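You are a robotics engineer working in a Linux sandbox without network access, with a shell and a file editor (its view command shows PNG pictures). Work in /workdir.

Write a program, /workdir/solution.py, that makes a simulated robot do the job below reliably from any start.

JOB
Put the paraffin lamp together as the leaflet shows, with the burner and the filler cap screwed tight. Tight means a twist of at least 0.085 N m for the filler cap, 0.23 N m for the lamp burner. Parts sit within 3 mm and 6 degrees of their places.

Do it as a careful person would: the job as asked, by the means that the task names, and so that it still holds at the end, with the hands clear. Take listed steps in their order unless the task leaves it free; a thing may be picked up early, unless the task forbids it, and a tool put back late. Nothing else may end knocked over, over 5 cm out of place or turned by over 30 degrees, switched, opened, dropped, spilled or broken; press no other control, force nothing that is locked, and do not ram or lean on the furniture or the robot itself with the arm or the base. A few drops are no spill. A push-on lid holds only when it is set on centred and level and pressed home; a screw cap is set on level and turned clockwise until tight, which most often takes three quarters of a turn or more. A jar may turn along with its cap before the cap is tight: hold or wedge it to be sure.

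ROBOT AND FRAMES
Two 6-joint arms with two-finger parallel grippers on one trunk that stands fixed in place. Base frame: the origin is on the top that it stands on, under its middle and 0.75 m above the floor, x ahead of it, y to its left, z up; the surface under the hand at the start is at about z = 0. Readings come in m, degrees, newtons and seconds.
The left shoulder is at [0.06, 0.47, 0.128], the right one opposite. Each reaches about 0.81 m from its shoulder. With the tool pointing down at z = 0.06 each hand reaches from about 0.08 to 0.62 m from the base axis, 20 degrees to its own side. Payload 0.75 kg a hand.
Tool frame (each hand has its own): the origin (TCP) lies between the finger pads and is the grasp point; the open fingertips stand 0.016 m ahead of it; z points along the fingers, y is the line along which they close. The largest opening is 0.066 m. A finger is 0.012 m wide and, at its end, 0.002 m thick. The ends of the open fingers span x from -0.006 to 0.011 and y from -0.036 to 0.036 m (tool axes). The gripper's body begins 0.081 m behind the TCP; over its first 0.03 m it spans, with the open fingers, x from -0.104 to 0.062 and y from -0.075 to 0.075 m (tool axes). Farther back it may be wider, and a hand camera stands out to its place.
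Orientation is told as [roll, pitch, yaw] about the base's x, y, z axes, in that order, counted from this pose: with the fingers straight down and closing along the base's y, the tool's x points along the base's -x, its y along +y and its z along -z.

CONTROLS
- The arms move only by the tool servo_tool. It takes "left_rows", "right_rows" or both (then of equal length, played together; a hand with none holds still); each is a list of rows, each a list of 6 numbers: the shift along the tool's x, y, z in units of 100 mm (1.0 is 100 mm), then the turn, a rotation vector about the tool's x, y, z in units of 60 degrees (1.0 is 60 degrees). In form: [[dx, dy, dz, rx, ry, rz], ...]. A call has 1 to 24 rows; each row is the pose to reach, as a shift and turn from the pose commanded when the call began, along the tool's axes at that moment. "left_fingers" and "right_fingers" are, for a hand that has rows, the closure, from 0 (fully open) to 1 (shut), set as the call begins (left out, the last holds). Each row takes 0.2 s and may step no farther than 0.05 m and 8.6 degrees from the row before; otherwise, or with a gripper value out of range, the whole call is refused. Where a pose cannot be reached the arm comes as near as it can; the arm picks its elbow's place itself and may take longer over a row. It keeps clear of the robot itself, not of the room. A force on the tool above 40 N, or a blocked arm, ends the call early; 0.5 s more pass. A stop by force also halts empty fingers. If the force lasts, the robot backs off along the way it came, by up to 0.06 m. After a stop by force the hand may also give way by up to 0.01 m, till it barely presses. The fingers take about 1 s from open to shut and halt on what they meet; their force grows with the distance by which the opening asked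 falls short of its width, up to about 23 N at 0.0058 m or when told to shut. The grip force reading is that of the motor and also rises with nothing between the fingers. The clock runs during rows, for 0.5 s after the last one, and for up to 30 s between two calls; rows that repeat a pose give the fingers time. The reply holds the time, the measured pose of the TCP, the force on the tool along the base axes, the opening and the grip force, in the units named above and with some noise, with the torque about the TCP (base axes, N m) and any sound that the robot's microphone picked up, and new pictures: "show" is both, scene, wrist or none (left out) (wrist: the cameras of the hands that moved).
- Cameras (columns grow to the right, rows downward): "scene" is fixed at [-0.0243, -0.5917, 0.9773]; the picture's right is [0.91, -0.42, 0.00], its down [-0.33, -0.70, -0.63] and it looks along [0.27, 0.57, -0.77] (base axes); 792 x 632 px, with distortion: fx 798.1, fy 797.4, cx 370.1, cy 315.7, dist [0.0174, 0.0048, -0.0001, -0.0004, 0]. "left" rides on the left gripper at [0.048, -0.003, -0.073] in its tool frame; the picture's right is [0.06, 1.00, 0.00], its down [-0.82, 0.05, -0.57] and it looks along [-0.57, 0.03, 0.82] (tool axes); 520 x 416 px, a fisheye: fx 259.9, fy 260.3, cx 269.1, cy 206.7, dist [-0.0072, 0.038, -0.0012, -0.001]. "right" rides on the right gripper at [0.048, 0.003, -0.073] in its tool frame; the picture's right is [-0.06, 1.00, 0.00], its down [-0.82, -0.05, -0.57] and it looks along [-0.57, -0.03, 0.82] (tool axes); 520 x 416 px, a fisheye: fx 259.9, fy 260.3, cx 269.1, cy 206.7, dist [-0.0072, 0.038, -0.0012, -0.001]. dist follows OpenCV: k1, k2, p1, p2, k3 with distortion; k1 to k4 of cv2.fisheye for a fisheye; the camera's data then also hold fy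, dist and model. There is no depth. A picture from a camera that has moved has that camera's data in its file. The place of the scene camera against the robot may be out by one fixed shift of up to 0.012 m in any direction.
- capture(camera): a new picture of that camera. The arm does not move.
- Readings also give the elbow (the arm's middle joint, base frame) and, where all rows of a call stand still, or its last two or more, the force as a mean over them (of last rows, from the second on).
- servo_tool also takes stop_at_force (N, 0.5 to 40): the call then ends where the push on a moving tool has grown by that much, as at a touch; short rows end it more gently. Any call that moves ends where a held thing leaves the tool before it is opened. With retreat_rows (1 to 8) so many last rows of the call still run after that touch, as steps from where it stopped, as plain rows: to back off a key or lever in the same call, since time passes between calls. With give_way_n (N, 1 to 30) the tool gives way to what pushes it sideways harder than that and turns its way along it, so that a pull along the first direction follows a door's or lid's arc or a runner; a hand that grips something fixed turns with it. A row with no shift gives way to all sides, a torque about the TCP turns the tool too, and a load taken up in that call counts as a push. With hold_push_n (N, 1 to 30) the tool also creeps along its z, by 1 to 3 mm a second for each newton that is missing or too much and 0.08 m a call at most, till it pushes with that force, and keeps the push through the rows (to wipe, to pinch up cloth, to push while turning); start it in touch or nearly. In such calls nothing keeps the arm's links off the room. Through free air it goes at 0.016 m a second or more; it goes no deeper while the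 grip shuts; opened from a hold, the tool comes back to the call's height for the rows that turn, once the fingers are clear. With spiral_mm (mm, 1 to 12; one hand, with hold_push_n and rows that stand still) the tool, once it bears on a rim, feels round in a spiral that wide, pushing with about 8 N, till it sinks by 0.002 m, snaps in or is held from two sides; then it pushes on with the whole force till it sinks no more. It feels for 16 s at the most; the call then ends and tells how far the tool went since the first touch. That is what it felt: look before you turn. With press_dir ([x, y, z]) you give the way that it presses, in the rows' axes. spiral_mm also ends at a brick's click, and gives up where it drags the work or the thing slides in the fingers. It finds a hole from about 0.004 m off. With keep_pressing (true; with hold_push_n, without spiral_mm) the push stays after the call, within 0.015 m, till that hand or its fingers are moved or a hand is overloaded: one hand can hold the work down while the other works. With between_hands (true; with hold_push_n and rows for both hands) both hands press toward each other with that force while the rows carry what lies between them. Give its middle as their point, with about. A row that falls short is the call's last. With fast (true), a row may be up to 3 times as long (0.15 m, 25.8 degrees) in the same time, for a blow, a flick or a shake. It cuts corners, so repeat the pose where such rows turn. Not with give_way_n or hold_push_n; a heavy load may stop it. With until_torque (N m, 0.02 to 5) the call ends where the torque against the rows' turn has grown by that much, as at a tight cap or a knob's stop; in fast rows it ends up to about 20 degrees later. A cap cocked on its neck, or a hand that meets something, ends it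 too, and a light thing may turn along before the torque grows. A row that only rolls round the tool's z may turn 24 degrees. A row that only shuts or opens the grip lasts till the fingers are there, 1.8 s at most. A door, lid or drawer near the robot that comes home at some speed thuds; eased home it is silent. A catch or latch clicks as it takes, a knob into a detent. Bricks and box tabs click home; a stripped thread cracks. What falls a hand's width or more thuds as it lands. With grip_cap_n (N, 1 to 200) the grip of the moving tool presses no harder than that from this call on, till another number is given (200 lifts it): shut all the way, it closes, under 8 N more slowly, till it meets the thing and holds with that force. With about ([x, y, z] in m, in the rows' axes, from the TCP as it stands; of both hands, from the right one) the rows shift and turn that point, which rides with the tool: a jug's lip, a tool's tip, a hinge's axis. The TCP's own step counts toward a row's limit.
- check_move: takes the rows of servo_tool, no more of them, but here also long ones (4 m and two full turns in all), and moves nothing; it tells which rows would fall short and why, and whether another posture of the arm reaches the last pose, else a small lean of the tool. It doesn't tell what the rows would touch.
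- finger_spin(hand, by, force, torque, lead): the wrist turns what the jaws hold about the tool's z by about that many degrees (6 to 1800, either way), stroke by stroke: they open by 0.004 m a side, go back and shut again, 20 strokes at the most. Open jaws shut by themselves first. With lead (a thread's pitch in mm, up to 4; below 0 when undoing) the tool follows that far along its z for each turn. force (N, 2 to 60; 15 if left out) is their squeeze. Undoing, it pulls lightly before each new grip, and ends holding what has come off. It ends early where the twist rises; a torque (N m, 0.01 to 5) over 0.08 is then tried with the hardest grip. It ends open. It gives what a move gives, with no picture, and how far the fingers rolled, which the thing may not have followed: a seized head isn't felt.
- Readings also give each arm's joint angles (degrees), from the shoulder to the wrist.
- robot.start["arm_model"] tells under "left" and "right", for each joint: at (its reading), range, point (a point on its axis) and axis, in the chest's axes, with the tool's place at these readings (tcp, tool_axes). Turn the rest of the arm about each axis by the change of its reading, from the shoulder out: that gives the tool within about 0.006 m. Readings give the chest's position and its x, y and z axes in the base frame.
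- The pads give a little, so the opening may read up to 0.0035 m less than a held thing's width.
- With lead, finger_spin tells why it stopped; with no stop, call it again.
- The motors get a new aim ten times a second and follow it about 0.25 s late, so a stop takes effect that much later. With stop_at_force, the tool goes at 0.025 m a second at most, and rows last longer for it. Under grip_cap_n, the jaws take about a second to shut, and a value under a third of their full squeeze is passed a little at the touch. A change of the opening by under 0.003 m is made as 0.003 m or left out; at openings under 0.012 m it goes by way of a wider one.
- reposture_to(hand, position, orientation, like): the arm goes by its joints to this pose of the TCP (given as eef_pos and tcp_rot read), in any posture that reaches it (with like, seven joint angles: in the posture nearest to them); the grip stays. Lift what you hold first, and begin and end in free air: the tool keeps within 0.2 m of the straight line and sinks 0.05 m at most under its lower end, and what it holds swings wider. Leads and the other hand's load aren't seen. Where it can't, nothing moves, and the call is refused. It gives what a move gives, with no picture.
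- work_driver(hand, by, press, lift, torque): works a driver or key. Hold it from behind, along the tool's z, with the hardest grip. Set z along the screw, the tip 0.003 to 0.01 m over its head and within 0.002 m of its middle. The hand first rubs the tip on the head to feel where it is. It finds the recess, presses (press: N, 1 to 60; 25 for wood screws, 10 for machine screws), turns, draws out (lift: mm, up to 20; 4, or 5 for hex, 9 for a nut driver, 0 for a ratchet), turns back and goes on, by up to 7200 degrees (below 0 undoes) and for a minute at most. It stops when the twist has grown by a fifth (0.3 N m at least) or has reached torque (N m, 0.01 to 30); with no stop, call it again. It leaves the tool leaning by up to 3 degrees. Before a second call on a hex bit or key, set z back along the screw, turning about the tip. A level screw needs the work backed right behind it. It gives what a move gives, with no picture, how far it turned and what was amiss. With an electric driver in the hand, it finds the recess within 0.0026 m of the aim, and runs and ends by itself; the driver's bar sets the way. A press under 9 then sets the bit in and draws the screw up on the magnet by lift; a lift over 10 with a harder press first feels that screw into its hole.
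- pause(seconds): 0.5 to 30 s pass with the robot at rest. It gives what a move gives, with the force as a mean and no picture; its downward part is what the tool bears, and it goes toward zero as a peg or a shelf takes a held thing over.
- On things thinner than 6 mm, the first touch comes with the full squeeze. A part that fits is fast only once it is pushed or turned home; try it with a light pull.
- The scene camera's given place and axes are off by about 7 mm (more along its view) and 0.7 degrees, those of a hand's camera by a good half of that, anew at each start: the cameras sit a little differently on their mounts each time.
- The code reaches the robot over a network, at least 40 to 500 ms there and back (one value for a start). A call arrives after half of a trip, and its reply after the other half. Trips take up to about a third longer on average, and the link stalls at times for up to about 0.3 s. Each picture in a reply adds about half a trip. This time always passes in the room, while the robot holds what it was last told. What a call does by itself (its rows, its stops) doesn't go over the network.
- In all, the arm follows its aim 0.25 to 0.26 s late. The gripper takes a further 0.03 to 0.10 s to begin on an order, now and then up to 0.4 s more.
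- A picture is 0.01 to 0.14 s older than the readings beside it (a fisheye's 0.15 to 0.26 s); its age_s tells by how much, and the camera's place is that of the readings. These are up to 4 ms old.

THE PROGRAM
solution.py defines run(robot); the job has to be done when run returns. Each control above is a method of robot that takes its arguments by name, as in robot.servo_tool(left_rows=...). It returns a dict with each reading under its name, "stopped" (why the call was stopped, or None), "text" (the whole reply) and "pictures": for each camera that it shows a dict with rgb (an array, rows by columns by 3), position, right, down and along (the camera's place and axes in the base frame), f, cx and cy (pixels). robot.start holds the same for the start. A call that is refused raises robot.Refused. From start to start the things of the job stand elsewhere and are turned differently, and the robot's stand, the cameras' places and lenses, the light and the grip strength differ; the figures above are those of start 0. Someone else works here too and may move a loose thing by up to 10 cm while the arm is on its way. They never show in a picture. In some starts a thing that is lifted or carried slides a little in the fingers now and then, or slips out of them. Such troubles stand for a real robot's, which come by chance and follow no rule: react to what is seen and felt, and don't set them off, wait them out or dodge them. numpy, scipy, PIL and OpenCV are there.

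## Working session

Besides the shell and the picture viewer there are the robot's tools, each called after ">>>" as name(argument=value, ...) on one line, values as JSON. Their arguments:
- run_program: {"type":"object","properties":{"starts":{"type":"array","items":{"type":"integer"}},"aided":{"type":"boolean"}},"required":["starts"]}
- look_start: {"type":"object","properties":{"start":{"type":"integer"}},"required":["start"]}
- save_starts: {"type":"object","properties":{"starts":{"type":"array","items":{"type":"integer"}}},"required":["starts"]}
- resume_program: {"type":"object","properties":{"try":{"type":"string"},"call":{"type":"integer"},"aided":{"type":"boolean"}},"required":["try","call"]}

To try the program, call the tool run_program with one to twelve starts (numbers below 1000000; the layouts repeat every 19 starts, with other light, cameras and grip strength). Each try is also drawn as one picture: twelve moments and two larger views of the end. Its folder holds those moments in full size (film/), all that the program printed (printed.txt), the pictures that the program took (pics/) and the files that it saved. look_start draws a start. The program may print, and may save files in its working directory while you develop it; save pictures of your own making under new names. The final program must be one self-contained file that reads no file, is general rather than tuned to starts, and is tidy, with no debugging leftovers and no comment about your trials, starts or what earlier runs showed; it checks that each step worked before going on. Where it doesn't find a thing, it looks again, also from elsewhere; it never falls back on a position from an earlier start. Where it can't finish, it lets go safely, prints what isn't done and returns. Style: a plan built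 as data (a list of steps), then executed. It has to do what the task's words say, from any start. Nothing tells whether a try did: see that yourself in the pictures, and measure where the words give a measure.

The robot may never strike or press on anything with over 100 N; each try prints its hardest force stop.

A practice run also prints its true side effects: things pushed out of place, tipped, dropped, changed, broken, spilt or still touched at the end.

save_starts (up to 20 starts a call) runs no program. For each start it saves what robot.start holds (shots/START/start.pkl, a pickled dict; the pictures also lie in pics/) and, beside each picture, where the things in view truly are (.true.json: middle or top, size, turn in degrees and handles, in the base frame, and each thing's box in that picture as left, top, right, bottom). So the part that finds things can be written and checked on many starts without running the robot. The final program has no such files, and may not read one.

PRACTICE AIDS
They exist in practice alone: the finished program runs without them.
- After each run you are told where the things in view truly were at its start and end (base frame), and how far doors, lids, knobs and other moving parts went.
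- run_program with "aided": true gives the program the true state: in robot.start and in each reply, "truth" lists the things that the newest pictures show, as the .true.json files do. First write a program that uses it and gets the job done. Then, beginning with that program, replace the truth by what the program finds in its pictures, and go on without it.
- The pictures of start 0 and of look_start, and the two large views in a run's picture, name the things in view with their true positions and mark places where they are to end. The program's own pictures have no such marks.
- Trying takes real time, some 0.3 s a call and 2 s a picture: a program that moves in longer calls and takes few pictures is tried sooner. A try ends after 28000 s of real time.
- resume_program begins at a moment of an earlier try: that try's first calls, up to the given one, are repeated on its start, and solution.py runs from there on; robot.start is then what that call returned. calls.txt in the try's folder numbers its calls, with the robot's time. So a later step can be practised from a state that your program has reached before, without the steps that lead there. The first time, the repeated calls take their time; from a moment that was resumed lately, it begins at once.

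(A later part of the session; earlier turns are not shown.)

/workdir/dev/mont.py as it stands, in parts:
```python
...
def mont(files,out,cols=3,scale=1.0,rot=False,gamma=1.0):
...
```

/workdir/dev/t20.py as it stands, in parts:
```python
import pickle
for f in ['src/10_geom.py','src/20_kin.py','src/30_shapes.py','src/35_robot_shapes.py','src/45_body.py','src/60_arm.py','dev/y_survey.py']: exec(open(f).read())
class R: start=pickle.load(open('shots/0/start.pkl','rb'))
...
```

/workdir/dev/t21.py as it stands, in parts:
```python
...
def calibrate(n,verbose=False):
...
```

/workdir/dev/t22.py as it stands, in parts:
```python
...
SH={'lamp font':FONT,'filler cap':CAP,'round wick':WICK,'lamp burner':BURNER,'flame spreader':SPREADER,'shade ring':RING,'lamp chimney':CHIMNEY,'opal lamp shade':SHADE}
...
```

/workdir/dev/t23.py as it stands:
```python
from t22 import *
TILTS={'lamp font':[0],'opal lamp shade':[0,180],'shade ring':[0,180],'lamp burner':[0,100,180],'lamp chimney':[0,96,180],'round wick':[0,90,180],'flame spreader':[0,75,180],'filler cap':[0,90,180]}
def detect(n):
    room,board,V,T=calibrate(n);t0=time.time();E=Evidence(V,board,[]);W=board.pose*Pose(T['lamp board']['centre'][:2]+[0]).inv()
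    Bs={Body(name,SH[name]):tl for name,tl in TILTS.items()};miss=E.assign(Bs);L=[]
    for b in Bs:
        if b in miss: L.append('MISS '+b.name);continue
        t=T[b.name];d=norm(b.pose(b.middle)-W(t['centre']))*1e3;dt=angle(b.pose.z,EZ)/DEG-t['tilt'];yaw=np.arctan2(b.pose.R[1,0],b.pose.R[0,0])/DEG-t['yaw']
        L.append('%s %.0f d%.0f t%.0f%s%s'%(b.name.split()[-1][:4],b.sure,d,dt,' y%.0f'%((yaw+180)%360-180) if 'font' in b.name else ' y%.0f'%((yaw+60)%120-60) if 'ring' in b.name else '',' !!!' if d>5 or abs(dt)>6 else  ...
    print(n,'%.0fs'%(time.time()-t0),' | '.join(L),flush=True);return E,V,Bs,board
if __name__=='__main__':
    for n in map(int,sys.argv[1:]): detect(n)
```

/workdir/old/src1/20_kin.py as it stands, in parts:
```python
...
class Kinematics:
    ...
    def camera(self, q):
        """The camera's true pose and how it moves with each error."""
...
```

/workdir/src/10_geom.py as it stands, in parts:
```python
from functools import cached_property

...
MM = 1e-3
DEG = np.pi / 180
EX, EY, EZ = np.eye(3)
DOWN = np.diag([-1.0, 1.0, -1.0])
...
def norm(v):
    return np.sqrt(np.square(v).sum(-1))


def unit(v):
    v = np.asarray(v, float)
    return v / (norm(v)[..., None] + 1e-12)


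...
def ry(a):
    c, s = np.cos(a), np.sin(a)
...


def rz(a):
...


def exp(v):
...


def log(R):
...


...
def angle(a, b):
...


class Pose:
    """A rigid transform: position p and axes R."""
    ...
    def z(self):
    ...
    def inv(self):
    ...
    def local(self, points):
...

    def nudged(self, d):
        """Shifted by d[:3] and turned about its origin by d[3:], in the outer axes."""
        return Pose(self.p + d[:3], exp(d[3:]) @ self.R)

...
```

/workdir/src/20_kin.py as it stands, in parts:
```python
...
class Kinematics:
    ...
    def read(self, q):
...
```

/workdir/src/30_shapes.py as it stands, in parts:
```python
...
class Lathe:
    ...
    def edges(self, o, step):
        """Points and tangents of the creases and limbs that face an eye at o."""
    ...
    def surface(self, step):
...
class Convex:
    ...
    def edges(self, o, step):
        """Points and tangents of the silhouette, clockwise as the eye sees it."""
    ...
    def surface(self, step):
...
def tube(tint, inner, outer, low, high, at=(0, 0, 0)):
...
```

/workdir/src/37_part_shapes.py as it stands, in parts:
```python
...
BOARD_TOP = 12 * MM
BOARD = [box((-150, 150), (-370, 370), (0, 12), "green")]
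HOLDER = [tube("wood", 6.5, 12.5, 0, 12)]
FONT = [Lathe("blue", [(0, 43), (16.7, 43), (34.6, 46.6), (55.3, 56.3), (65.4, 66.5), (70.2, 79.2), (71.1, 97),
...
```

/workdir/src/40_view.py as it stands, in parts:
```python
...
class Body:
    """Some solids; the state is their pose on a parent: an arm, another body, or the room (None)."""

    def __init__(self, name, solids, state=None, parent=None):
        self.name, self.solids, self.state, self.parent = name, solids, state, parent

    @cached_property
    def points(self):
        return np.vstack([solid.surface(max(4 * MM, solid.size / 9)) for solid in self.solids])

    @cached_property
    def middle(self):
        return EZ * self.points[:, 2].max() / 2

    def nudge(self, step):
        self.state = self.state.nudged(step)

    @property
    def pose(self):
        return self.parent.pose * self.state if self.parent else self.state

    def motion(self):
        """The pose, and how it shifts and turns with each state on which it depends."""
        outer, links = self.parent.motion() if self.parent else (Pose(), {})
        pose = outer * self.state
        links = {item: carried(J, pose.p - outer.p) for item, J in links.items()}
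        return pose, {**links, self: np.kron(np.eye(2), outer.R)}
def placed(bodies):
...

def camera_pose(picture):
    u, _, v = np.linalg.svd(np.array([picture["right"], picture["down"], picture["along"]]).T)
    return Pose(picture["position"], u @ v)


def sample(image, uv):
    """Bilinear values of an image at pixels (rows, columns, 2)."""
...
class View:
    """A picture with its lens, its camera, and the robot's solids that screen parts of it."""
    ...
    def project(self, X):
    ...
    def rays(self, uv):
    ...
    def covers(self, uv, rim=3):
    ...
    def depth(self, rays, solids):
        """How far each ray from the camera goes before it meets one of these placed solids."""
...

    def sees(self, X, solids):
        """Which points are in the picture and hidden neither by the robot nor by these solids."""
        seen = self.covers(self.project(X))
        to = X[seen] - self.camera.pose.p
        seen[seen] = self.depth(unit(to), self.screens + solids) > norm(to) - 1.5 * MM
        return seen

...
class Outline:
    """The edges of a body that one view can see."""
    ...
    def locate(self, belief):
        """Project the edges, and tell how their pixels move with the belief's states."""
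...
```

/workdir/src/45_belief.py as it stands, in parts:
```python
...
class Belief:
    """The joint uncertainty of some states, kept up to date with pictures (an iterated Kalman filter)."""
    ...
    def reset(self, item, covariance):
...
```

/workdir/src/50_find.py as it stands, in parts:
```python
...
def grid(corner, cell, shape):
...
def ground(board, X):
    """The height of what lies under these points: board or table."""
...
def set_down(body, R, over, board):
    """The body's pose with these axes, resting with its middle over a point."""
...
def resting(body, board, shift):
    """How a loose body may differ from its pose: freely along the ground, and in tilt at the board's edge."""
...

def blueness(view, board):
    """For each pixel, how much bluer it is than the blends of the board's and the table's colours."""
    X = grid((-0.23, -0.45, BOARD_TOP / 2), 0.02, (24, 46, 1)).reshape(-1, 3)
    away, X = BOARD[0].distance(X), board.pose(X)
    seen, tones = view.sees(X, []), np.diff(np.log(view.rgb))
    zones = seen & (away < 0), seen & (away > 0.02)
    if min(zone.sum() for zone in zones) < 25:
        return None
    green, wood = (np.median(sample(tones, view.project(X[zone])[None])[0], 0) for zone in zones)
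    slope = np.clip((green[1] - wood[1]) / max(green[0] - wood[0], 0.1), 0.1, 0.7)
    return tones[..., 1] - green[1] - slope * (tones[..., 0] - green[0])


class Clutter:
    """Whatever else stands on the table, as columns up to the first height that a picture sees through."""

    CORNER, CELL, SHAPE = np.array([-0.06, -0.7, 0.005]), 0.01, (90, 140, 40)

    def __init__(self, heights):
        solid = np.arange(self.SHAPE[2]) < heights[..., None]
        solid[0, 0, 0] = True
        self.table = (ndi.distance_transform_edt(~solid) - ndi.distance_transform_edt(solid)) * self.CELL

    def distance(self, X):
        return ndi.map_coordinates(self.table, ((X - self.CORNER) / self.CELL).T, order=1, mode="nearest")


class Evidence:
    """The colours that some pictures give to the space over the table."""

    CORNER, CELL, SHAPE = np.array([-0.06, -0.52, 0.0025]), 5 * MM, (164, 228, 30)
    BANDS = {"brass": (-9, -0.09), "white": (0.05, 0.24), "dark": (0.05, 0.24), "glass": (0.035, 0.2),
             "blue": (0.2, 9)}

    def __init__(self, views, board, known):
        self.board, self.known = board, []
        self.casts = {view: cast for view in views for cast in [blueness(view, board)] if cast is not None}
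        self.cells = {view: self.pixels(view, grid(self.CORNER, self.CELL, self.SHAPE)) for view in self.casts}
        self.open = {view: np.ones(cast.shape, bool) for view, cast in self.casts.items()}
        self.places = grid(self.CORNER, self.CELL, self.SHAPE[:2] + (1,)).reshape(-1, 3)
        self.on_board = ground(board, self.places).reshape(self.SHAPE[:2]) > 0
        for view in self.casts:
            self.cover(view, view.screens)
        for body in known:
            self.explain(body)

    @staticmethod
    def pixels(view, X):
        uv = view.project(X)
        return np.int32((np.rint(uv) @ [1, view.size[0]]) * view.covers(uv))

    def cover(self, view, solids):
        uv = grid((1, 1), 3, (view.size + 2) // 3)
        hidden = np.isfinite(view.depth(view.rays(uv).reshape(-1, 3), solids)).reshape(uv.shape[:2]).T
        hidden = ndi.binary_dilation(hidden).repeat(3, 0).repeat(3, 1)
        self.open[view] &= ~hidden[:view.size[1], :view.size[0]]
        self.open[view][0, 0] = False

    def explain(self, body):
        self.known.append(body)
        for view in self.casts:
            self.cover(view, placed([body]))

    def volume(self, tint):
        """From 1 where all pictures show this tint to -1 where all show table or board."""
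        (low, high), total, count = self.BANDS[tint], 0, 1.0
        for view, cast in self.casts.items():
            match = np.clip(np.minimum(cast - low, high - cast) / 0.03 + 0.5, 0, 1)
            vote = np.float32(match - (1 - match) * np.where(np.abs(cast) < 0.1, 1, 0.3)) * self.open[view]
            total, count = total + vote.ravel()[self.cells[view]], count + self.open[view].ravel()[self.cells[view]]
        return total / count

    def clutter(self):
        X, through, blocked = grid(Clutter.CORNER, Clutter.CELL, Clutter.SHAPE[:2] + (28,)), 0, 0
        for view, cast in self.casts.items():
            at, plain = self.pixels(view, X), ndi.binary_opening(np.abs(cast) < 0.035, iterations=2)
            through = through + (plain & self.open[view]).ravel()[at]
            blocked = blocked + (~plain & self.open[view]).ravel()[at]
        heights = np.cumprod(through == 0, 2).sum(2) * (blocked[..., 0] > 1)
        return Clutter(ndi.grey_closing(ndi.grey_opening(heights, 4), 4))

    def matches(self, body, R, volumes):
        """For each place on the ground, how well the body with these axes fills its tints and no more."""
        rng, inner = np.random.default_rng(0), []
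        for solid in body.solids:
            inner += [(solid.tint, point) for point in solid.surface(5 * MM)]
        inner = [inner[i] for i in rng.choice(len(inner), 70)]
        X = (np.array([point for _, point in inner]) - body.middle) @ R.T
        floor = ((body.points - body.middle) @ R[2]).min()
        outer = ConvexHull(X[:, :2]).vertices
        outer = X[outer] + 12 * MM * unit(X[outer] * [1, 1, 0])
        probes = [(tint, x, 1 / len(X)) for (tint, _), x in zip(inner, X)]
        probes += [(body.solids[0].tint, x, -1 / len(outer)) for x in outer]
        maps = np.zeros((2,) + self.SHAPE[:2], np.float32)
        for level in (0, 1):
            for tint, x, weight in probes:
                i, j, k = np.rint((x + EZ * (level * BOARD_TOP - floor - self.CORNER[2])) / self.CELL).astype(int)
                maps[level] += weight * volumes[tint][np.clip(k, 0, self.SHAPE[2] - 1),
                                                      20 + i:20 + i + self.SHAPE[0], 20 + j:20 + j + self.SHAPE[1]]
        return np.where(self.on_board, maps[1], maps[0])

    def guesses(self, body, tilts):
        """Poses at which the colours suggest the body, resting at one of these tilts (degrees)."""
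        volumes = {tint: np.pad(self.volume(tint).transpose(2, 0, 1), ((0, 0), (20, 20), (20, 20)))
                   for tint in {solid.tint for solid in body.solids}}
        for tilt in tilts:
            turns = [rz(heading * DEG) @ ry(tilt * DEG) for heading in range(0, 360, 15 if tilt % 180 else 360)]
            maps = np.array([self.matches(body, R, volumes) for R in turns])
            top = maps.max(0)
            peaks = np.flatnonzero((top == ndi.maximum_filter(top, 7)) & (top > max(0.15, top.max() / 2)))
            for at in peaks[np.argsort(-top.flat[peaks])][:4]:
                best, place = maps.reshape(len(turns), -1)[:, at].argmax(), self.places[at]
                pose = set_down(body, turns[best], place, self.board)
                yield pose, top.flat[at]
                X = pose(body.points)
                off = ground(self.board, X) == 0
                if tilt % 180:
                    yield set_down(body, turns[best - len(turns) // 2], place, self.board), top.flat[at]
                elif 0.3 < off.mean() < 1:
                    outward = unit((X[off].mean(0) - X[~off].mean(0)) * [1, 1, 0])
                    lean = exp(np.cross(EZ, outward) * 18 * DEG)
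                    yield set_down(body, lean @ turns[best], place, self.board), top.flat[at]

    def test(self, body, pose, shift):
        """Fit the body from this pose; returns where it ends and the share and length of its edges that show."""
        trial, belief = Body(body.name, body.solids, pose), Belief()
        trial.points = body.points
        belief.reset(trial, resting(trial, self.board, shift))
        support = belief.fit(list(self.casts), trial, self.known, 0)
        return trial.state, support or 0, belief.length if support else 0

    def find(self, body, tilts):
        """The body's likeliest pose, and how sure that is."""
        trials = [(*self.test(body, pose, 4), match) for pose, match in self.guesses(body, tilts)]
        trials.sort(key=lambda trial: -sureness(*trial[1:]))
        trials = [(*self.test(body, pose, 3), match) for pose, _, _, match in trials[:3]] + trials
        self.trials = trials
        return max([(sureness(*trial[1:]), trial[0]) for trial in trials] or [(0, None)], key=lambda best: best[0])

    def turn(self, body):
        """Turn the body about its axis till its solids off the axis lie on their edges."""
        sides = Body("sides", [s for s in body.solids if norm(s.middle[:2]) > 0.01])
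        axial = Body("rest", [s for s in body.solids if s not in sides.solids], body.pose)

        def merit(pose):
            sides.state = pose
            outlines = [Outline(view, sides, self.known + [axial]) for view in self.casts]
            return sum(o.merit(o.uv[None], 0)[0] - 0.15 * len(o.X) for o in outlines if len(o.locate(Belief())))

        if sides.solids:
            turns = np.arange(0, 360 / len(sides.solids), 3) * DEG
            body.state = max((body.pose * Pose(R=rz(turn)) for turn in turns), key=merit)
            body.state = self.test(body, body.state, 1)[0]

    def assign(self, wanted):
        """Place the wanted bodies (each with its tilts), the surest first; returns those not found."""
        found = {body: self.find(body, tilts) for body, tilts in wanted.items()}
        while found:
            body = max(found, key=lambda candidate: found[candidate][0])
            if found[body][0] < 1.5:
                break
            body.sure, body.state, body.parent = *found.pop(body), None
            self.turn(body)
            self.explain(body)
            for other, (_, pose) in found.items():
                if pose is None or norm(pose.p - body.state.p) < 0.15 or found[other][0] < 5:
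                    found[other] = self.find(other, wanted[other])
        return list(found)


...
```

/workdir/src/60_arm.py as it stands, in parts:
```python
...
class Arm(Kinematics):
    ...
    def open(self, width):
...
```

View /workdir/tmp/a.png

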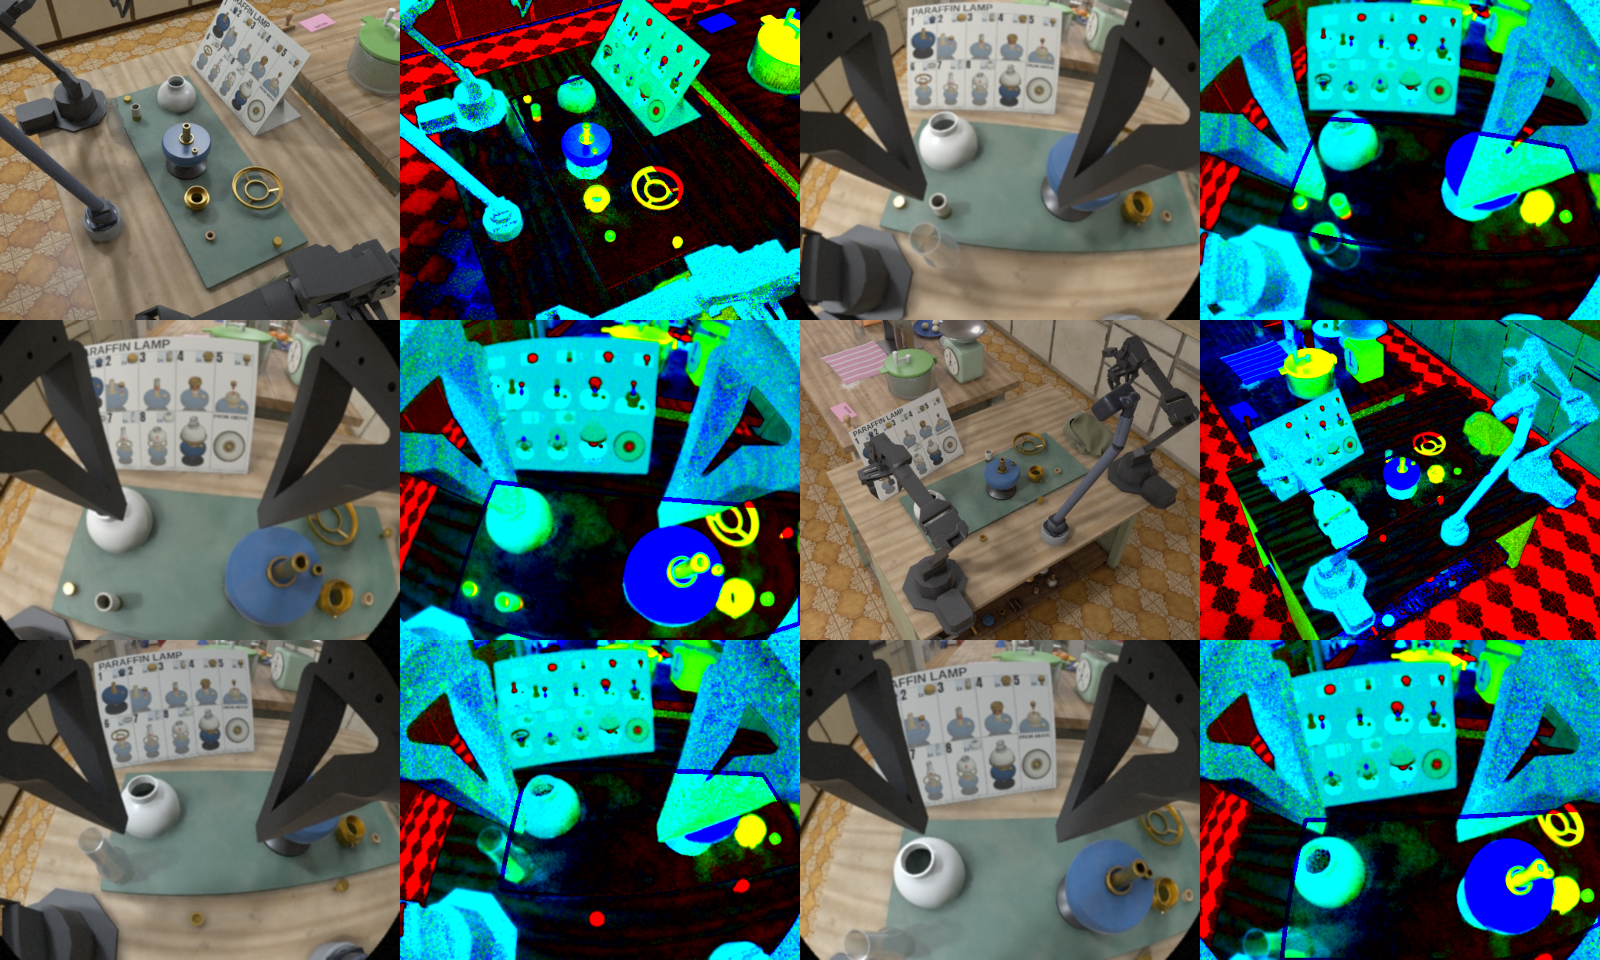

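```bash
cd /workdir && python3 - <<'E'
import re
s=open('src/50_find.py').read()
a=s.index('def blueness');b=s.index('class Clutter')
s=s[:a]+'''def ramp(value, low, high):
    return np.float32(np.clip((value - low) / (high - low), 0, 1))


def tints(view, board):
    """How well each pixel matches each tint, judged against the colours of the board and the table."""
    X = grid((-0.23, -0.45, BOARD_TOP / 2), 0.02, (24, 46, 1)).reshape(-1, 3)
    away, X = BOARD[0].distance(X), board.pose(X)
    seen, tones = view.sees(X, []), np.diff(np.log(view.rgb))
    zones = seen & (away < 0), seen & (away > 0.02)
    if min(zone.sum() for zone in zones) < 25:
        return None
    green, wood = (np.median(sample(tones, view.project(X[zone])[None])[0], 0) for zone in zones)
    span = max(green[0] - wood[0], 0.1)
    pale = (green[0] - tones[..., 0]) / span
    blue = tones[..., 1] - green[1] + np.clip(green[1] - wood[1], 0.1 * span, 0.7 * span) * pale
    over = view.mask(placed([board]))
    odd = np.maximum(ndi.binary_erosion(over, iterations=4) * pale, ~ndi.binary_dilation(over, iterations=4) * (1 - pale))
    grey, warm = (blue + 0.2 * odd) * ramp(blue, -0.07, -0.03) * ramp(blue, 0.25, 0.21), ramp(pale, 0.6, 0.9)
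    return {"plain": ramp(np.abs(blue), 0.1, 0.04) * ramp(odd, 0.45, 0.2), "blue": ramp(blue, 0.18, 0.22),
            "white": ramp(grey, 0.05, 0.09), "dark": ramp(grey, 0.05, 0.09), "glass": ramp(grey, 0.03, 0.07),
            "brass": np.maximum(ramp(blue, -0.07, -0.11), 0.6 * warm * ramp(odd, 0.5, 0.8) * ramp(blue, 0.04, 0)),
            "wood": warm * ramp(odd, 0.5, 0.8) * ramp(np.abs(blue), 0.12, 0.07)}


'''+s[b:]
s=s.replace('''    BANDS = {"brass": (-9, -0.09), "white": (0.05, 0.24), "dark": (0.05, 0.24), "glass": (0.035, 0.2),
             "blue": (0.2, 9)}
''','')
s=s.replace('''self.casts = {view: cast for view in views for cast in [blueness(view, board)] if cast is not None}''','''self.tints = {view: maps for view in views for maps in [tints(view, board)] if maps}''')
s=s.replace('''{view: np.ones(cast.shape, bool) for view, cast in self.casts.items()}''','''{view: np.ones(view.size[::-1], bool) for view in self.tints}''')
a=s.index('    def cover(');b=s.index('    def explain')
s=s[:a]+'''    def cover(self, view, solids):
        self.open[view] &= ~ndi.binary_dilation(view.mask(solids), iterations=3)
        self.open[view][0, 0] = False

'''+s[b:]
a=s.index('        (low, high), total, count');b=s.index('            total, count = total + vote')
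s=s[:a]+'''        total, count = 0, 1.0
        for view, maps in self.tints.items():
            vote = (maps[tint] - (1 - maps[tint]) * (0.2 + 0.8 * maps["plain"])) * self.open[view]
'''+s[b:]
s=s.replace('''        for view, cast in self.casts.items():
            at, plain = self.pixels(view, X), ndi.binary_opening(np.abs(cast) < 0.035, iterations=2)''','''        for view, maps in self.tints.items():
            at, plain = self.pixels(view, X), ndi.binary_opening(maps["plain"] > 0.8, iterations=2)''')
s=s.replace('self.casts','self.tints')
open('src/50_find.py','w').write(s)
s=open('src/40_view.py').read()
s=s.replace('''    def sees(self''','''    def mask(self, solids):
        """The pixels that these placed solids cover."""
        uv = grid((1, 1), 3, (self.size + 2) // 3)
        hit = np.isfinite(self.depth(self.rays(uv).reshape(-1, 3), solids)).reshape(uv.shape[:2]).T
        return hit.repeat(3, 0).repeat(3, 1)[:self.size[1], :self.size[0]]

    def sees(self''')
open('src/40_view.py','w').write(s)
s=open('dev/t23.py').read()
s=s.replace("Bs={Body(name,SH[name])","SH['holder']=HOLDER;TILTS['holder']=[0];Bs={Body(name,SH[name])").replace("        t=T[b.name];","        if b.name=='holder': L.append('hold %.0f %s'%(b.sure,np.round(board.pose.local(b.pose.p)[:2]*1e3)));continue\n        t=T[b.name];")
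open('dev/t23.py','w').write(s)
E
export OMP_NUM_THREADS=1; (python3 dev/t23.py 0 1 2 3 4 5 6 7 8 9 > tmp/o1.txt 2>&1 &  python3 dev/t23.py 10 11 12 13 14 15 16 17 18 > tmp/o2.txt 2>&1; wait); cat tmp/o1.txt tmp/o2.txt
```

```text
0 23s font 26 d1 t0 y-0 | shad 21 d1 t0 | ring 27 d1 t1 y0 | burn 18 d1 t1 | chim 2 d431 t101 !!! | wick 12 d1 t0 | spre 11 d2 t0 | cap 12 d2 t0 | hold 10 [ -80. -251.]
1 14s font 19 d2 t0 y-0 | shad 21 d2 t1 | ring 23 d2 t1 y0 | burn 16 d2 t1 | chim 11 d2 t1 | wick 12 d2 t0 | spre 8 d2 t0 | cap 8 d1 t0 | hold 12 [ -81. -250.]
2 17s font 19 d2 t0 y-0 | shad 19 d1 t0 | ring 27 d2 t1 y0 | burn 13 d3 t-1 | chim 11 d2 t-1 | wick 11 d3 t0 | spre 10 d1 t0 | cap 7 d497 t180 !!! | hold 10 [ -81. -251.]
3 14s font 18 d2 t0 y1 | shad 16 d1 t0 | ring 21 d2 t0 y0 | burn 11 d2 t-1 | chim 10 d2 t1 | wick 7 d2 t1 | spre 10 d1 t0 | cap 7 d1 t0 | hold 9 [ -81. -251.]
4 29s font 17 d2 t0 y-0 | shad 16 d1 t0 | ring 24 d2 t1 y-0 | burn 13 d1 t1 | chim 2 d429 t95 !!! | wick 11 d1 t0 | spre 4 d283 t180 !!! | cap 7 d457 t-0 !!! | hold 9 [ -81. -250.]
5 16s font 20 d2 t0 y0 | shad 19 d1 t1 | ring 24 d2 t1 y1 | burn 13 d1 t0 | chim 11 d4 t0 | wick 8 d2 t1 | spre 10 d1 t0 | cap 8 d1 t0 | hold 10 [ -81. -250.]
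6 14s font 14 d3 t0 y-1 | shad 22 d1 t1 | ring 21 d2 t1 y0 | burn 12 d2 t0 | chim 8 d1 t0 | wick 8 d1 t0 | spre 8 d2 t0 | cap 8 d3 t0 | hold 10 [ -81. -250.]
7 22s font 23 d2 t1 y2 | shad 17 d2 t0 | ring 27 d3 t0 y1 | burn 19 d2 t1 | chim 8 d3 t1 | wick 10 d2 t1 | spre 4 d4 t-13 !!! | cap 11 d2 t3 | hold 11 [ -80. -250.]
8 13s font 15 d2 t0 y1 | shad 17 d2 t0 | ring 24 d1 t0 y1 | burn 13 d2 t2 | chim 8 d3 t1 | wick 9 d1 t0 | spre 8 d2 t0 | cap 9 d2 t0 | hold 7 [ -81. -250.]
9 15s font 17 d3 t0 y-0 | shad 18 d0 t0 | ring 22 d2 t1 y0 | burn 14 d1 t2 | chim 9 d2 t0 | wick 9 d3 t1 | spre 10 d1 t0 | cap 8 d332 t180 !!! | hold 10 [ -81. -250.]
10 17s font 17 d2 t1 y-1 | shad 11 d1 t0 | ring 25 d1 t0 y-0 | burn 13 d3 t-1 | chim 9 d3 t-0 | wick 11 d5 t0 | spre 8 d3 t0 | cap 8 d4 t6 | hold 10 [ -81. -250.]
11 18s font 22 d2 t0 y1 | shad 20 d2 t0 | ring 27 d1 t1 y-0 | burn 14 d1 t1 | chim 9 d2 t0 | wick 9 d2 t0 | spre 6 d1 t0 | cap 9 d3 t0 | hold 7 [ -80. -250.]
12 14s font 16 d6 t0 y-1 !!! | shad 17 d2 t0 | ring 23 d3 t1 y0 | burn 14 d3 t-2 | chim 8 d2 t0 | wick 10 d2 t0 | spre 6 d1 t0 | cap 7 d2 t0 | hold 9 [ -81. -250.]
13 17s font 19 d1 t1 y1 | shad 7 d7 t13 !!! | ring 18 d4 t1 y2 | burn 14 d2 t1 | chim 11 d3 t0 | wick 12 d4 t0 | spre 8 d6 t1 !!! | cap 9 d2 t0 | hold 5 [ -80. -250.]
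14 15s font 18 d2 t0 y0 | shad 12 d1 t0 | ring 21 d1 t1 y0 | burn 15 d1 t1 | chim 10 d2 t1 | wick 8 d3 t0 | spre 7 d1 t0 | cap 7 d2 t1 | hold 8 [ -81. -250.]
15 15s font 22 d2 t1 y0 | shad 16 d2 t0 | ring 28 d1 t0 y1 | burn 16 d2 t1 | chim 7 d2 t0 | wick 12 d1 t0 | spre 10 d2 t0 | cap 12 d2 t0 | hold 9 [ -81. -251.]
16 15s font 13 d2 t1 y-0 | shad 18 d2 t0 | ring 24 d2 t1 y1 | burn 14 d2 t0 | chim 8 d1 t1 | wick 9 d3 t-2 | spre 7 d1 t0 | cap 10 d1 t0 | hold 8 [ -81. -250.]
17 19s font 15 d2 t0 y-1 | shad 21 d1 t0 | ring 23 d1 t-0 y-2 | burn 15 d2 t1 | chim 6 d2 t0 | wick 9 d1 t0 | spre 7 d4 t2 | cap 6 d300 t-0 !!! | hold 9 [ -81. -250.]
18 17s font 24 d2 t0 y1 | shad 18 d3 t0 | ring 28 d2 t1 y0 | burn 14 d3 t1 | chim 11 d2 t0 | wick 6 d1 t180 !!! | spre 9 d2 t0 | cap 10 d3 t0 | hold 9 [ -81. -251.]
```

```bash
cd /workdir && cat > dev/t26.py <<'E'
from t23 import *
name=sys.argv[1];P=[]
for n in map(int,sys.argv[2:]):
    E,V,Bs,board=detect(n);room,board,V,T=calibrate(n);W=board.pose*Pose(T['lamp board']['centre'][:2]+[0]).inv()
    E=Evidence(V,board,[b for b in Bs if b.name!=name and b.state is not None]);b=Body(name,SH[name]);t=T[name];c=W(t['centre'])
    for pose,m in E.guesses(b,TILTS[name]): print(' guess',pose(b.middle)*1e3,round(angle(pose.z,EZ)/DEG),round(m,2),'d',round(norm(pose(b.middle)-c)*1e3))
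    R=ry(t['tilt']*DEG);pose=set_down(b,R,c,board);print('true',E.test(b,pose,4)[1:])
    vol={tint: np.pad(E.volume(tint).transpose(2, 0, 1), ((0, 0), (20, 20), (20, 20))) for tint in {s.tint for s in b.solids}}
    m=E.matches(b,R,vol);i,j=np.rint((c-E.CORNER)/E.CELL).astype(int)[:2];print(m[i-3:i+4,j-3:j+4])
    b.state=pose
    for v in V[1:]:
        if v not in E.tints or not v.sees(c[None],[])[0]: continue
        u=v.project(c);s=v.f[0]/norm(c-v.camera.pose.p)*.11
        M=np.array([[s/120,0,u[0]-s],[0,s/120,u[1]-s]]);f=lambda x:cv2.warpAffine(x,M,(240,240),flags=cv2.WARP_INVERSE_MAP|cv2.INTER_LINEAR)
        a=np.uint8(255*(np.clip(v.rgb[...,::-1]-12,0,255)/255)**.7)
        P+=[f(a),f(np.uint8(255*np.dstack([E.tints[v][b.solids[0].tint],E.tints[v]['plain']*.4,~E.open[v]*.6])))]
mont(P,'/workdir/tmp/a.png',6)
E
python3 dev/t26.py 'lamp chimney' 0 4 && echo ok
```

```text
0 25s font 26 d1 t0 y-0 | shad 21 d1 t0 | ring 27 d1 t1 y0 | burn 18 d1 t1 | chim 2 d431 t101 !!! | wick 12 d1 t0 | spre 11 d2 t0 | cap 12 d2 t0 | hold 10 [ -80. -251.]
 guess [540. 130.  67.] 0 0.44 d 429
 guess [145. 285.  67.] 0 0.4 d 32
 guess [545. 285.  67.] 0 0.38 d 393
 guess [ 360. -335.   67.] 0 0.38 d 683
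 guess [560.   170.    26.69] 96 0.76 d 434
 guess [560.   170.    26.69] 96 0.76 d 434
 guess [680.   130.    26.69] 96 0.71 d 560
 guess [680.   130.    26.69] 96 0.71 d 560
 guess [565.   485.    26.69] 96 0.7 d 446
 guess [565.   485.    26.69] 96 0.7 d 446
 guess [690.   150.    26.69] 96 0.69 d 563
 guess [690.   150.    26.69] 96 0.69 d 563
 guess [145. 305.  67.] 180 0.46 d 14
 guess [535. 495.  67.] 180 0.45 d 421
 guess [735. 590.  67.] 180 0.43 d 643
 guess [670. 585.  67.] 180 0.4 d 582
true (np.float64(0.4818681799736003), 1040.0)
[[ 0.11  0.16  0.21  0.22  0.1   0.02  0.03]
 [ 0.23  0.24  0.26  0.21  0.23  0.15  0.08]
 [ 0.17  0.29  0.26  0.22  0.32  0.25  0.11]
 [ 0.21  0.29  0.11  0.15  0.21  0.19  0.34]
 [ 0.3   0.16  0.09 -0.02 -0.12  0.06  0.06]
 [ 0.25  0.17  0.05 -0.06 -0.07  0.03 -0.1 ]
 [ 0.03 -0.    0.08 -0.01  0.11  0.02 -0.12]]
4 32s font 17 d2 t0 y-0 | shad 16 d1 t0 | ring 24 d2 t1 y-0 | burn 13 d1 t1 | chim 2 d429 t95 !!! | wick 11 d1 t0 | spre 4 d283 t180 !!! | cap 7 d457 t-0 !!! | hold 9 [ -81. -250.]
 guess [430. 335.  79.] 0 0.42 d 207
 guess [ 280. -355.   79.] 0 0.41 d 725
 guess [ 280.   -355.     73.49] 18 0.41 d 725
 guess [450. 465.  67.] 0 0.39 d 245
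 guess [565. 135.  67.] 0 0.39 d 412
 guess [580.   115.    26.69] 96 0.76 d 438
 guess [580.   115.    26.69] 96 0.76 d 438
 guess [730.    80.    26.69] 96 0.73 d 583
 guess [730.    80.    26.69] 96 0.73 d 583
 guess [685.    95.    26.69] 96 0.73 d 537
 guess [685.    95.    26.69] 96 0.73 d 537
 guess [705.    65.    26.69] 96 0.72 d 569
 guess [705.    65.    26.69] 96 0.72 d 569
 guess [230. 370.  79.] 180 0.53 d 5
 guess [ 270. -125.   79.] 180 0.4 d 495
 guess [ 450. -480.   67.] 180 0.38 d 877
 guess [385. 325.  79.] 180 0.38 d 165
true (np.float64(0.483021808276609), 547.5)
[[ 0.18  0.14  0.06  0.02  0.03  0.   -0.03]
 [ 0.13  0.1   0.13  0.15  0.1   0.01  0.02]
 [ 0.13  0.19  0.23  0.23  0.21  0.11  0.04]
 [ 0.13  0.12  0.21  0.29  0.26  0.29  0.11]
 [ 0.1   0.18  0.13  0.17  0.25  0.3   0.35]
 [ 0.05  0.05  0.11  0.05  0.1   0.14  0.2 ]
 [-0.04 -0.09 -0.06 -0.12 -0.09 -0.01  0.  ]]
ok
```

View /workdir/tmp/a.png

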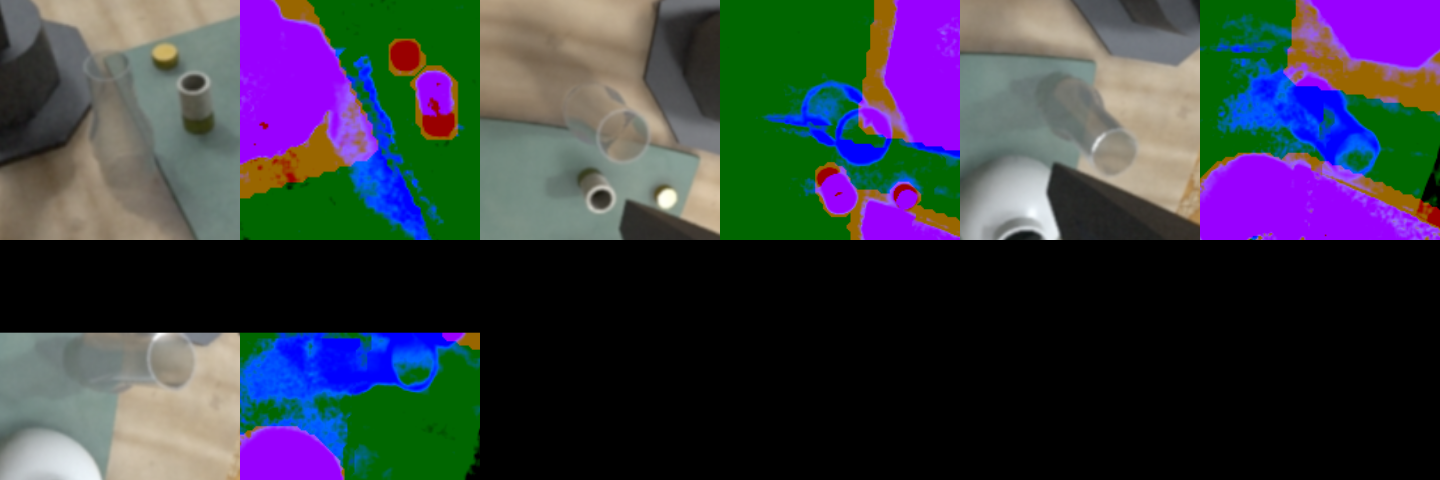

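```bash
cd /workdir && python3 - <<'E'
s=open('src/50_find.py').read()
a=s.index('class Evidence');
s=s[:a]+'''class Evidence:
    """What some pictures tell about the space over the table."""

    CORNER, CELL, SHAPE = np.array([-0.06, -0.52, 0.0025]), 5 * MM, (164, 228, 30)
    SURE = 3.5

    def __init__(self, views, board, known):
        self.board, self.known = board, []
        self.tints = {view: maps for view in views for maps in [tints(view, board)] if maps}
        self.cells = {view: self.pixels(view, grid(self.CORNER, self.CELL, self.SHAPE)) for view in self.tints}
        self.open = {view: np.ones(view.size[::-1], bool) for view in self.tints}
        self.places = grid(self.CORNER, self.CELL, self.SHAPE[:2] + (1,)).reshape(-1, 3)
        self.on_board = ground(board, self.places).reshape(self.SHAPE[:2]) > 0
        for view in self.tints:
            self.cover(view, view.screens)
        for body in known:
            self.explain(body)

    @staticmethod
    def pixels(view, X):
        uv = view.project(X)
        return np.int32((np.rint(uv) @ [1, view.size[0]]) * view.covers(uv))

    def cover(self, view, solids):
        self.open[view] &= ~ndi.binary_dilation(view.mask(solids), iterations=3)
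        self.open[view][0, 0] = False

    def explain(self, body):
        self.known.append(body)
        for view in self.tints:
            self.cover(view, placed([body]))

    def votes(self, view, tint, at):
        """For these pixels, from 1 where they show the tint to -1 where they show table or board."""
        match, plain = (self.tints[view][name].ravel()[at] for name in (tint, "plain"))
        return match - (1 - match) * (0.2 + 0.8 * plain)

    def volume(self, tint):
        total, count = 0, 1.0
        for view, at in self.cells.items():
            free = self.open[view].ravel()
            total, count = total + (self.votes(view, tint, slice(None)) * free)[at], count + free[at]
        return np.pad((total / count).transpose(2, 0, 1), ((0, 0), (20, 20), (20, 20)))

    def clutter(self):
        X, through, blocked = grid(Clutter.CORNER, Clutter.CELL, Clutter.SHAPE[:2] + (28,)), 0, 0
        for view, maps in self.tints.items():
            at, plain = self.pixels(view, X), ndi.binary_opening(maps["plain"] > 0.8, iterations=2)
            through = through + (plain & self.open[view]).ravel()[at]
            blocked = blocked + (~plain & self.open[view]).ravel()[at]
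        heights = np.cumprod(through == 0, 2).sum(2) * (blocked[..., 0] > 1)
        return Clutter(ndi.grey_closing(ndi.grey_opening(heights, 4), 4))

    def fills(self, body, R, volumes):
        """For each place on the ground, how well the body with these axes fills its tints and no more."""
        X = (body.points[body.probes] - body.middle) @ R.T
        floor = ((body.points - body.middle) @ R[2]).min()
        outer = X[ConvexHull(X[:, :2]).vertices]
        probes = [(tint, x, 1 / len(X)) for tint, x in zip(body.tints[body.probes], X)]
        probes += [(body.tints[0], x + 12 * MM * unit(x * [1, 1, 0]), -1 / len(outer)) for x in outer]
        maps = np.zeros((2,) + self.SHAPE[:2], np.float32)
        for level in (0, 1):
            for tint, x, weight in probes:
                i, j, k = np.rint((x + EZ * (level * BOARD_TOP - floor - self.CORNER[2])) / self.CELL).astype(int)
                maps[level] += weight * volumes[tint][np.clip(k, 0, self.SHAPE[2] - 1),
                                                      20 + i:20 + i + self.SHAPE[0], 20 + j:20 + j + self.SHAPE[1]]
        return np.where(self.on_board, maps[1], maps[0])

    def rims(self, body, R):
        """For each place on the ground, how well a circle shows where the standing body's top rim would be."""
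        X = body.points @ R.T
        radius = norm(X[X[:, 2] > X[:, 2].max() - MM, :2]).max() / (self.CELL / 2)
        ring = grid((-36, -36), 1, (73, 73)) @ [1, 1j]
        ring = np.exp(-(np.abs(ring) - radius + 0.3) ** 2 + 2j * np.angle(ring)) / (11 * radius)
        plane, maps = grid(self.CORNER * [1, 1, 0], self.CELL / 2, (2 * self.SHAPE[0], 2 * self.SHAPE[1], 1))[:, :, 0], []
        for height in np.ptp(X[:, 2]) + np.array([0, BOARD_TOP]):
            total, count = 0, 1.0
            for view in self.tints:
                uv = view.project(plane + EZ * height)
                seen = view.covers(uv) & ~view.mask(view.screens).ravel()[self.pixels(view, plane + EZ * height)]
                gx, gy = np.gradient(sample(np.log(view.rgb) @ View.TONES.T, uv), axis=(0, 1))
                edge = np.square(gx + 1j * gy).sum(-1) * seen
                edge = edge / (np.abs(edge) + 0.015 ** 2)
                circle = cv2.filter2D(edge.real, -1, ring.real) + cv2.filter2D(edge.imag, -1, ring.imag)
                total, count = total + ndi.maximum_filter(circle, 2)[::2, ::2], count + seen[::2, ::2]
            maps.append(total / count)
        return np.where(self.on_board, maps[1], maps[0])

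    def peaks(self, scores):
        at = np.flatnonzero((scores == ndi.maximum_filter(scores, 7)) & (scores > max(0.12, scores.max() / 2)))
        return at[np.argsort(-scores.flat[at])][:4]

    def by_colour(self, body, tilts):
        """Poses at which the colours suggest the body, resting at one of these tilts (degrees)."""
        volumes = {tint: self.volume(tint) for tint in set(body.tints)}
        for tilt in tilts:
            turns = [rz(heading * DEG) @ ry(tilt * DEG) for heading in range(0, 360, 15 if tilt % 180 else 360)]
            maps = np.array([self.fills(body, R, volumes) for R in turns])
            for at in self.peaks(maps.max(0)):
                R, place = turns[maps.reshape(len(turns), -1)[:, at].argmax()], self.places[at]
                pose = set_down(body, R, place, self.board)
                yield pose
                X = pose(body.points)
                off = ground(self.board, X) == 0
                if tilt % 180:
                    yield set_down(body, rz(np.pi) @ R, place, self.board)
                elif 0.3 < off.mean() < 1:
                    outward = unit((X[off].mean(0) - X[~off].mean(0)) * [1, 1, 0])
                    yield set_down(body, exp(np.cross(EZ, outward) * 18 * DEG) @ R, place, self.board)

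    def by_rim(self, body):
        for R in (np.eye(3), DOWN):
            for at in self.peaks(self.rims(body, R)):
                yield set_down(body, R, self.places[at], self.board)

    def test(self, body, pose, shift):
        """Fit the body from this pose; returns how sure its edges and colours make it, and where it ends."""
        trial, belief = body.at(pose), Belief()
        belief.reset(trial, resting(trial, self.board, shift))
        support = belief.fit(list(self.tints), trial, self.known, 0)
        X = trial.pose(body.points[body.probes])
        if not support or any(clearance(X, placed([other])) < -3 * MM for other in self.known):
            return 0, pose
        votes = [0.0]
        for view in self.tints:
            seen, at = view.sees(X, placed(self.known + [trial])), self.pixels(view, X)
            for tint in set(body.tints):
                votes.extend(self.votes(view, tint, at[seen & (body.tints[body.probes] == tint)]))
        return (support - 0.18) * np.sqrt(belief.length) * np.clip(np.mean(votes) + 0.5, 0, 1), trial.state

    def find(self, body, tilts):
        """How sure the body's likeliest pose is, and that pose."""
        def ranked(trials):
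            return sorted(trials, key=lambda trial: -trial[0])

        trials = ranked(self.test(body, pose, 4) for pose in self.by_colour(body, tilts))
        if not trials or trials[0][0] < 1.5 * self.SURE:
            trials = ranked(trials + [self.test(body, pose, 4) for pose in self.by_rim(body)])
        again = [pose for _, pose in trials[:3]]
        if again and abs(again[0].z[2]) > 0.8 and 180 in tilts:
            again.append(again[0] * Pose(2 * body.middle, DOWN))
        return ranked(trials + [self.test(body, pose, 3) for pose in again] + [(0, None)])[0]

    def turn(self, body):
        """Turn the body about its axis till its solids off the axis lie on their edges."""
        sides = Body("sides", [s for s in body.solids if norm(s.middle[:2]) > 0.01])
        axial = Body("rest", [s for s in body.solids if s not in sides.solids], body.pose)

        def merit(pose):
            sides.state = pose
            outlines = [Outline(view, sides, self.known + [axial]) for view in self.tints]
            return sum(o.merit(o.uv[None], 0)[0] - 0.15 * len(o.X) for o in outlines if len(o.locate(Belief())))

        if sides.solids:
            turns = np.arange(0, 360 / len(sides.solids), 3) * DEG
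            body.state = max((body.pose * Pose(R=rz(turn)) for turn in turns), key=merit)
            body.state = self.test(body, body.state, 1)[1]

    def assign(self, wanted):
        """Place the wanted bodies (each with its tilts), the surest first; returns those not found."""
        found = {body: self.find(body, tilts) for body, tilts in wanted.items()}
        while found:
            body = max(found, key=lambda candidate: found[candidate][0])
            if found[body][0] < self.SURE:
                break
            body.sure, body.state, body.parent = *found.pop(body), None
            self.turn(body)
            self.explain(body)
            for other, (sure, pose) in found.items():
                if sure < 1.5 * self.SURE or self.test(other, pose, 1)[0] < 0.7 * sure:
                    found[other] = self.find(other, wanted[other])
        return list(found)
'''
open('src/50_find.py','w').write(s)
s=open('src/40_view.py').read()
a=s.index('    def __init__(self, name, solids');b=s.index('    def nudge')
s=s[:a]+'''    def __init__(self, name, solids, state=None, parent=None):
        self.name, self.solids, self.state, self.parent = name, solids, state, parent

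    @cached_property
    def points(self):
        return np.vstack([cloud(solid) for solid in self.solids])

    @cached_property
    def tints(self):
        return np.concatenate([[solid.tint] * len(cloud(solid)) for solid in self.solids])

    @cached_property
    def probes(self):
        return np.random.default_rng(0).choice(len(self.points), 90)

    @cached_property
    def middle(self):
        return EZ * self.points[:, 2].max() / 2

    def at(self, pose):
        return Body(self.name, self.solids, pose)

'''+s[b:]
s=s.replace('''def camera_pose''','''@cache
def cloud(solid):
    return solid.surface(np.clip(solid.size / 9, 4 * MM, 14 * MM))


def clearance(X, solids):
    """How near these points come to some placed solids."""
    return min(solid.distance(pose.local(X)).min() for solid, pose in solids)


def camera_pose''')
s=s.replace('''        uv = grid((1, 1), 3, (self.size + 2) // 3)
        hit = np.isfinite(self.depth(self.rays(uv).reshape(-1, 3), solids)).reshape(uv.shape[:2]).T''','''        uv = grid((1, 1), 3, (self.size + 2) // 3)
        hit = np.isfinite(self.depth(self.rays(uv).reshape(-1, 3), solids)).reshape(uv.shape[:2]).T''')
open('src/40_view.py','w').write(s)
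s=open('src/10_geom.py').read().replace('import cached_property','import cache, cached_property');open('src/10_geom.py','w').write(s)
s=open('src/37_part_shapes.py').read().replace('tube("wood", 6.5, 12.5, 0, 12)','tube("wood", 6.5, 12.5, 12, 24, at=(-81, -250, 0))');open('src/37_part_shapes.py','w').write(s)
s=open('src/50_find.py').read().replace(''',
            "wood": warm * ramp(odd, 0.5, 0.8) * ramp(np.abs(blue), 0.12, 0.07)}''','}')
s=s.replace('''                uv = view.project(plane + EZ * height)
                seen = view.covers(uv) & ~view.mask(view.screens).ravel()[self.pixels(view, plane + EZ * height)]
''','''                uv, seen = view.project(plane + EZ * height), self.clear[view][self.pixels(view, plane + EZ * height)]
''').replace('''            self.cover(view, view.screens)
''','''            self.cover(view, view.screens)
        self.clear = {view: free.flatten() for view, free in self.open.items()}
''')
open('src/50_find.py','w').write(s)
s=open('dev/t23.py').read()
s=s.replace("SH['holder']=HOLDER;TILTS['holder']=[0];","").replace("Evidence(V,board,[])","Evidence(V,board,[Body('holder',HOLDER,board.pose)])")
open('dev/t23.py','w').write(s)
E
export OMP_NUM_THREADS=1; (python3 dev/t23.py 0 1 2 3 4 5 6 7 8 9 > tmp/o1.txt 2>&1 &  python3 dev/t23.py 10 11 12 13 14 15 16 17 18 > tmp/o2.txt 2>&1; wait); cat tmp/o1.txt tmp/o2.txt
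```

```text
0 20s font 26 d1 t0 y-0 | shad 21 d1 t0 | ring 27 d1 t1 y0 | burn 18 d1 t1 | chim 11 d2 t0 | wick 13 d1 t0 | spre 11 d2 t0 | cap 12 d2 t0
1 19s font 20 d2 t0 y-0 | shad 21 d2 t1 | ring 23 d2 t1 y0 | burn 15 d2 t0 | chim 11 d2 t1 | wick 12 d2 t0 | spre 8 d2 t0 | cap 8 d1 t0
2 17s font 21 d2 t0 y-0 | shad 19 d1 t0 | ring 28 d2 t1 y0 | burn 13 d3 t-1 | chim 11 d2 t-1 | wick 11 d3 t0 | spre 10 d1 t0 | cap 6 d2 t0
3 20s font 19 d2 t0 y1 | shad 16 d1 t0 | ring 21 d2 t0 y0 | burn 12 d1 t-2 | chim 9 d2 t1 | wick 7 d2 t1 | spre 10 d1 t0 | cap 7 d1 t0
4 58s font 17 d2 t0 y-0 | shad 16 d1 t0 | ring 25 d2 t1 y-0 | burn 13 d1 t1 | MISS lamp chimney | wick 11 d1 t0 | spre 4 d283 t180 !!! | cap 6 d457 t-0 !!!
5 38s font 20 d2 t0 y0 | shad 19 d1 t1 | ring 24 d2 t1 y1 | burn 13 d1 t0 | MISS lamp chimney | wick 10 d2 t1 | spre 10 d1 t0 | cap 8 d1 t0
6 18s font 14 d3 t0 y-1 | shad 22 d1 t1 | ring 22 d2 t1 y0 | burn 12 d2 t0 | chim 8 d1 t0 | wick 7 d1 t0 | spre 7 d2 t0 | cap 8 d3 t0
7 43s font 23 d2 t1 y1 | shad 17 d2 t0 | ring 27 d3 t0 y1 | burn 19 d2 t1 | chim 8 d3 t1 | wick 7 d2 t1 | spre 4 d4 t-13 !!! | cap 11 d2 t3
8 18s font 16 d2 t0 y1 | shad 17 d2 t0 | ring 24 d1 t0 y1 | burn 13 d2 t2 | chim 8 d3 t1 | wick 9 d1 t1 | spre 8 d2 t0 | cap 8 d2 t0
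9 15s font 19 d3 t0 y-0 | shad 18 d0 t0 | ring 22 d2 t1 y0 | burn 14 d1 t2 | chim 9 d2 t0 | wick 6 d3 t1 | spre 10 d1 t0 | cap 6 d333 t180 !!!
10 21s font 17 d2 t1 y-0 | shad 11 d1 t0 | ring 25 d1 t0 y-0 | burn 13 d3 t-1 | chim 9 d3 t-0 | wick 10 d5 t0 | spre 8 d3 t0 | cap 8 d4 t6
11 21s font 22 d2 t0 y1 | shad 20 d2 t0 | ring 27 d1 t1 y-0 | burn 14 d1 t1 | chim 9 d3 t0 | wick 10 d2 t0 | spre 6 d1 t0 | cap 9 d3 t0
12 31s font 16 d6 t0 y-1 !!! | shad 17 d2 t0 | ring 23 d3 t1 y0 | burn 13 d4 t1 | chim 8 d2 t0 | wick 11 d1 t4 | spre 6 d1 t0 | cap 7 d2 t0
13 20s font 19 d1 t1 y1 | shad 16 d1 t0 | ring 18 d4 t1 y2 | burn 14 d2 t1 | chim 11 d3 t0 | wick 12 d4 t0 | spre 8 d6 t1 !!! | cap 10 d2 t0
14 15s font 18 d2 t0 y0 | shad 12 d1 t0 | ring 21 d1 t1 y0 | burn 15 d1 t1 | chim 10 d2 t1 | wick 8 d3 t0 | spre 7 d1 t0 | cap 7 d2 t1
15 16s font 22 d2 t1 y0 | shad 17 d2 t0 | ring 29 d1 t0 y1 | burn 16 d2 t1 | chim 8 d1 t0 | wick 12 d1 t0 | spre 10 d2 t0 | cap 12 d2 t0
16 15s font 14 d2 t1 y-0 | shad 18 d2 t0 | ring 24 d2 t1 y1 | burn 15 d2 t0 | chim 7 d1 t1 | wick 8 d3 t-2 | spre 7 d1 t0 | cap 10 d1 t0
17 57s font 16 d2 t0 y-1 | shad 21 d1 t0 | ring 23 d1 t-0 y-2 | burn 15 d2 t1 | chim 5 d2 t2 | wick 11 d1 t0 | spre 7 d4 t2 | cap 5 d300 t-0 !!!
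18 20s font 24 d2 t0 y1 | shad 18 d3 t0 | ring 28 d2 t1 y0 | burn 14 d3 t1 | chim 11 d2 t0 | wick 9 d2 t0 | spre 9 d2 t0 | cap 10 d3 t0
```

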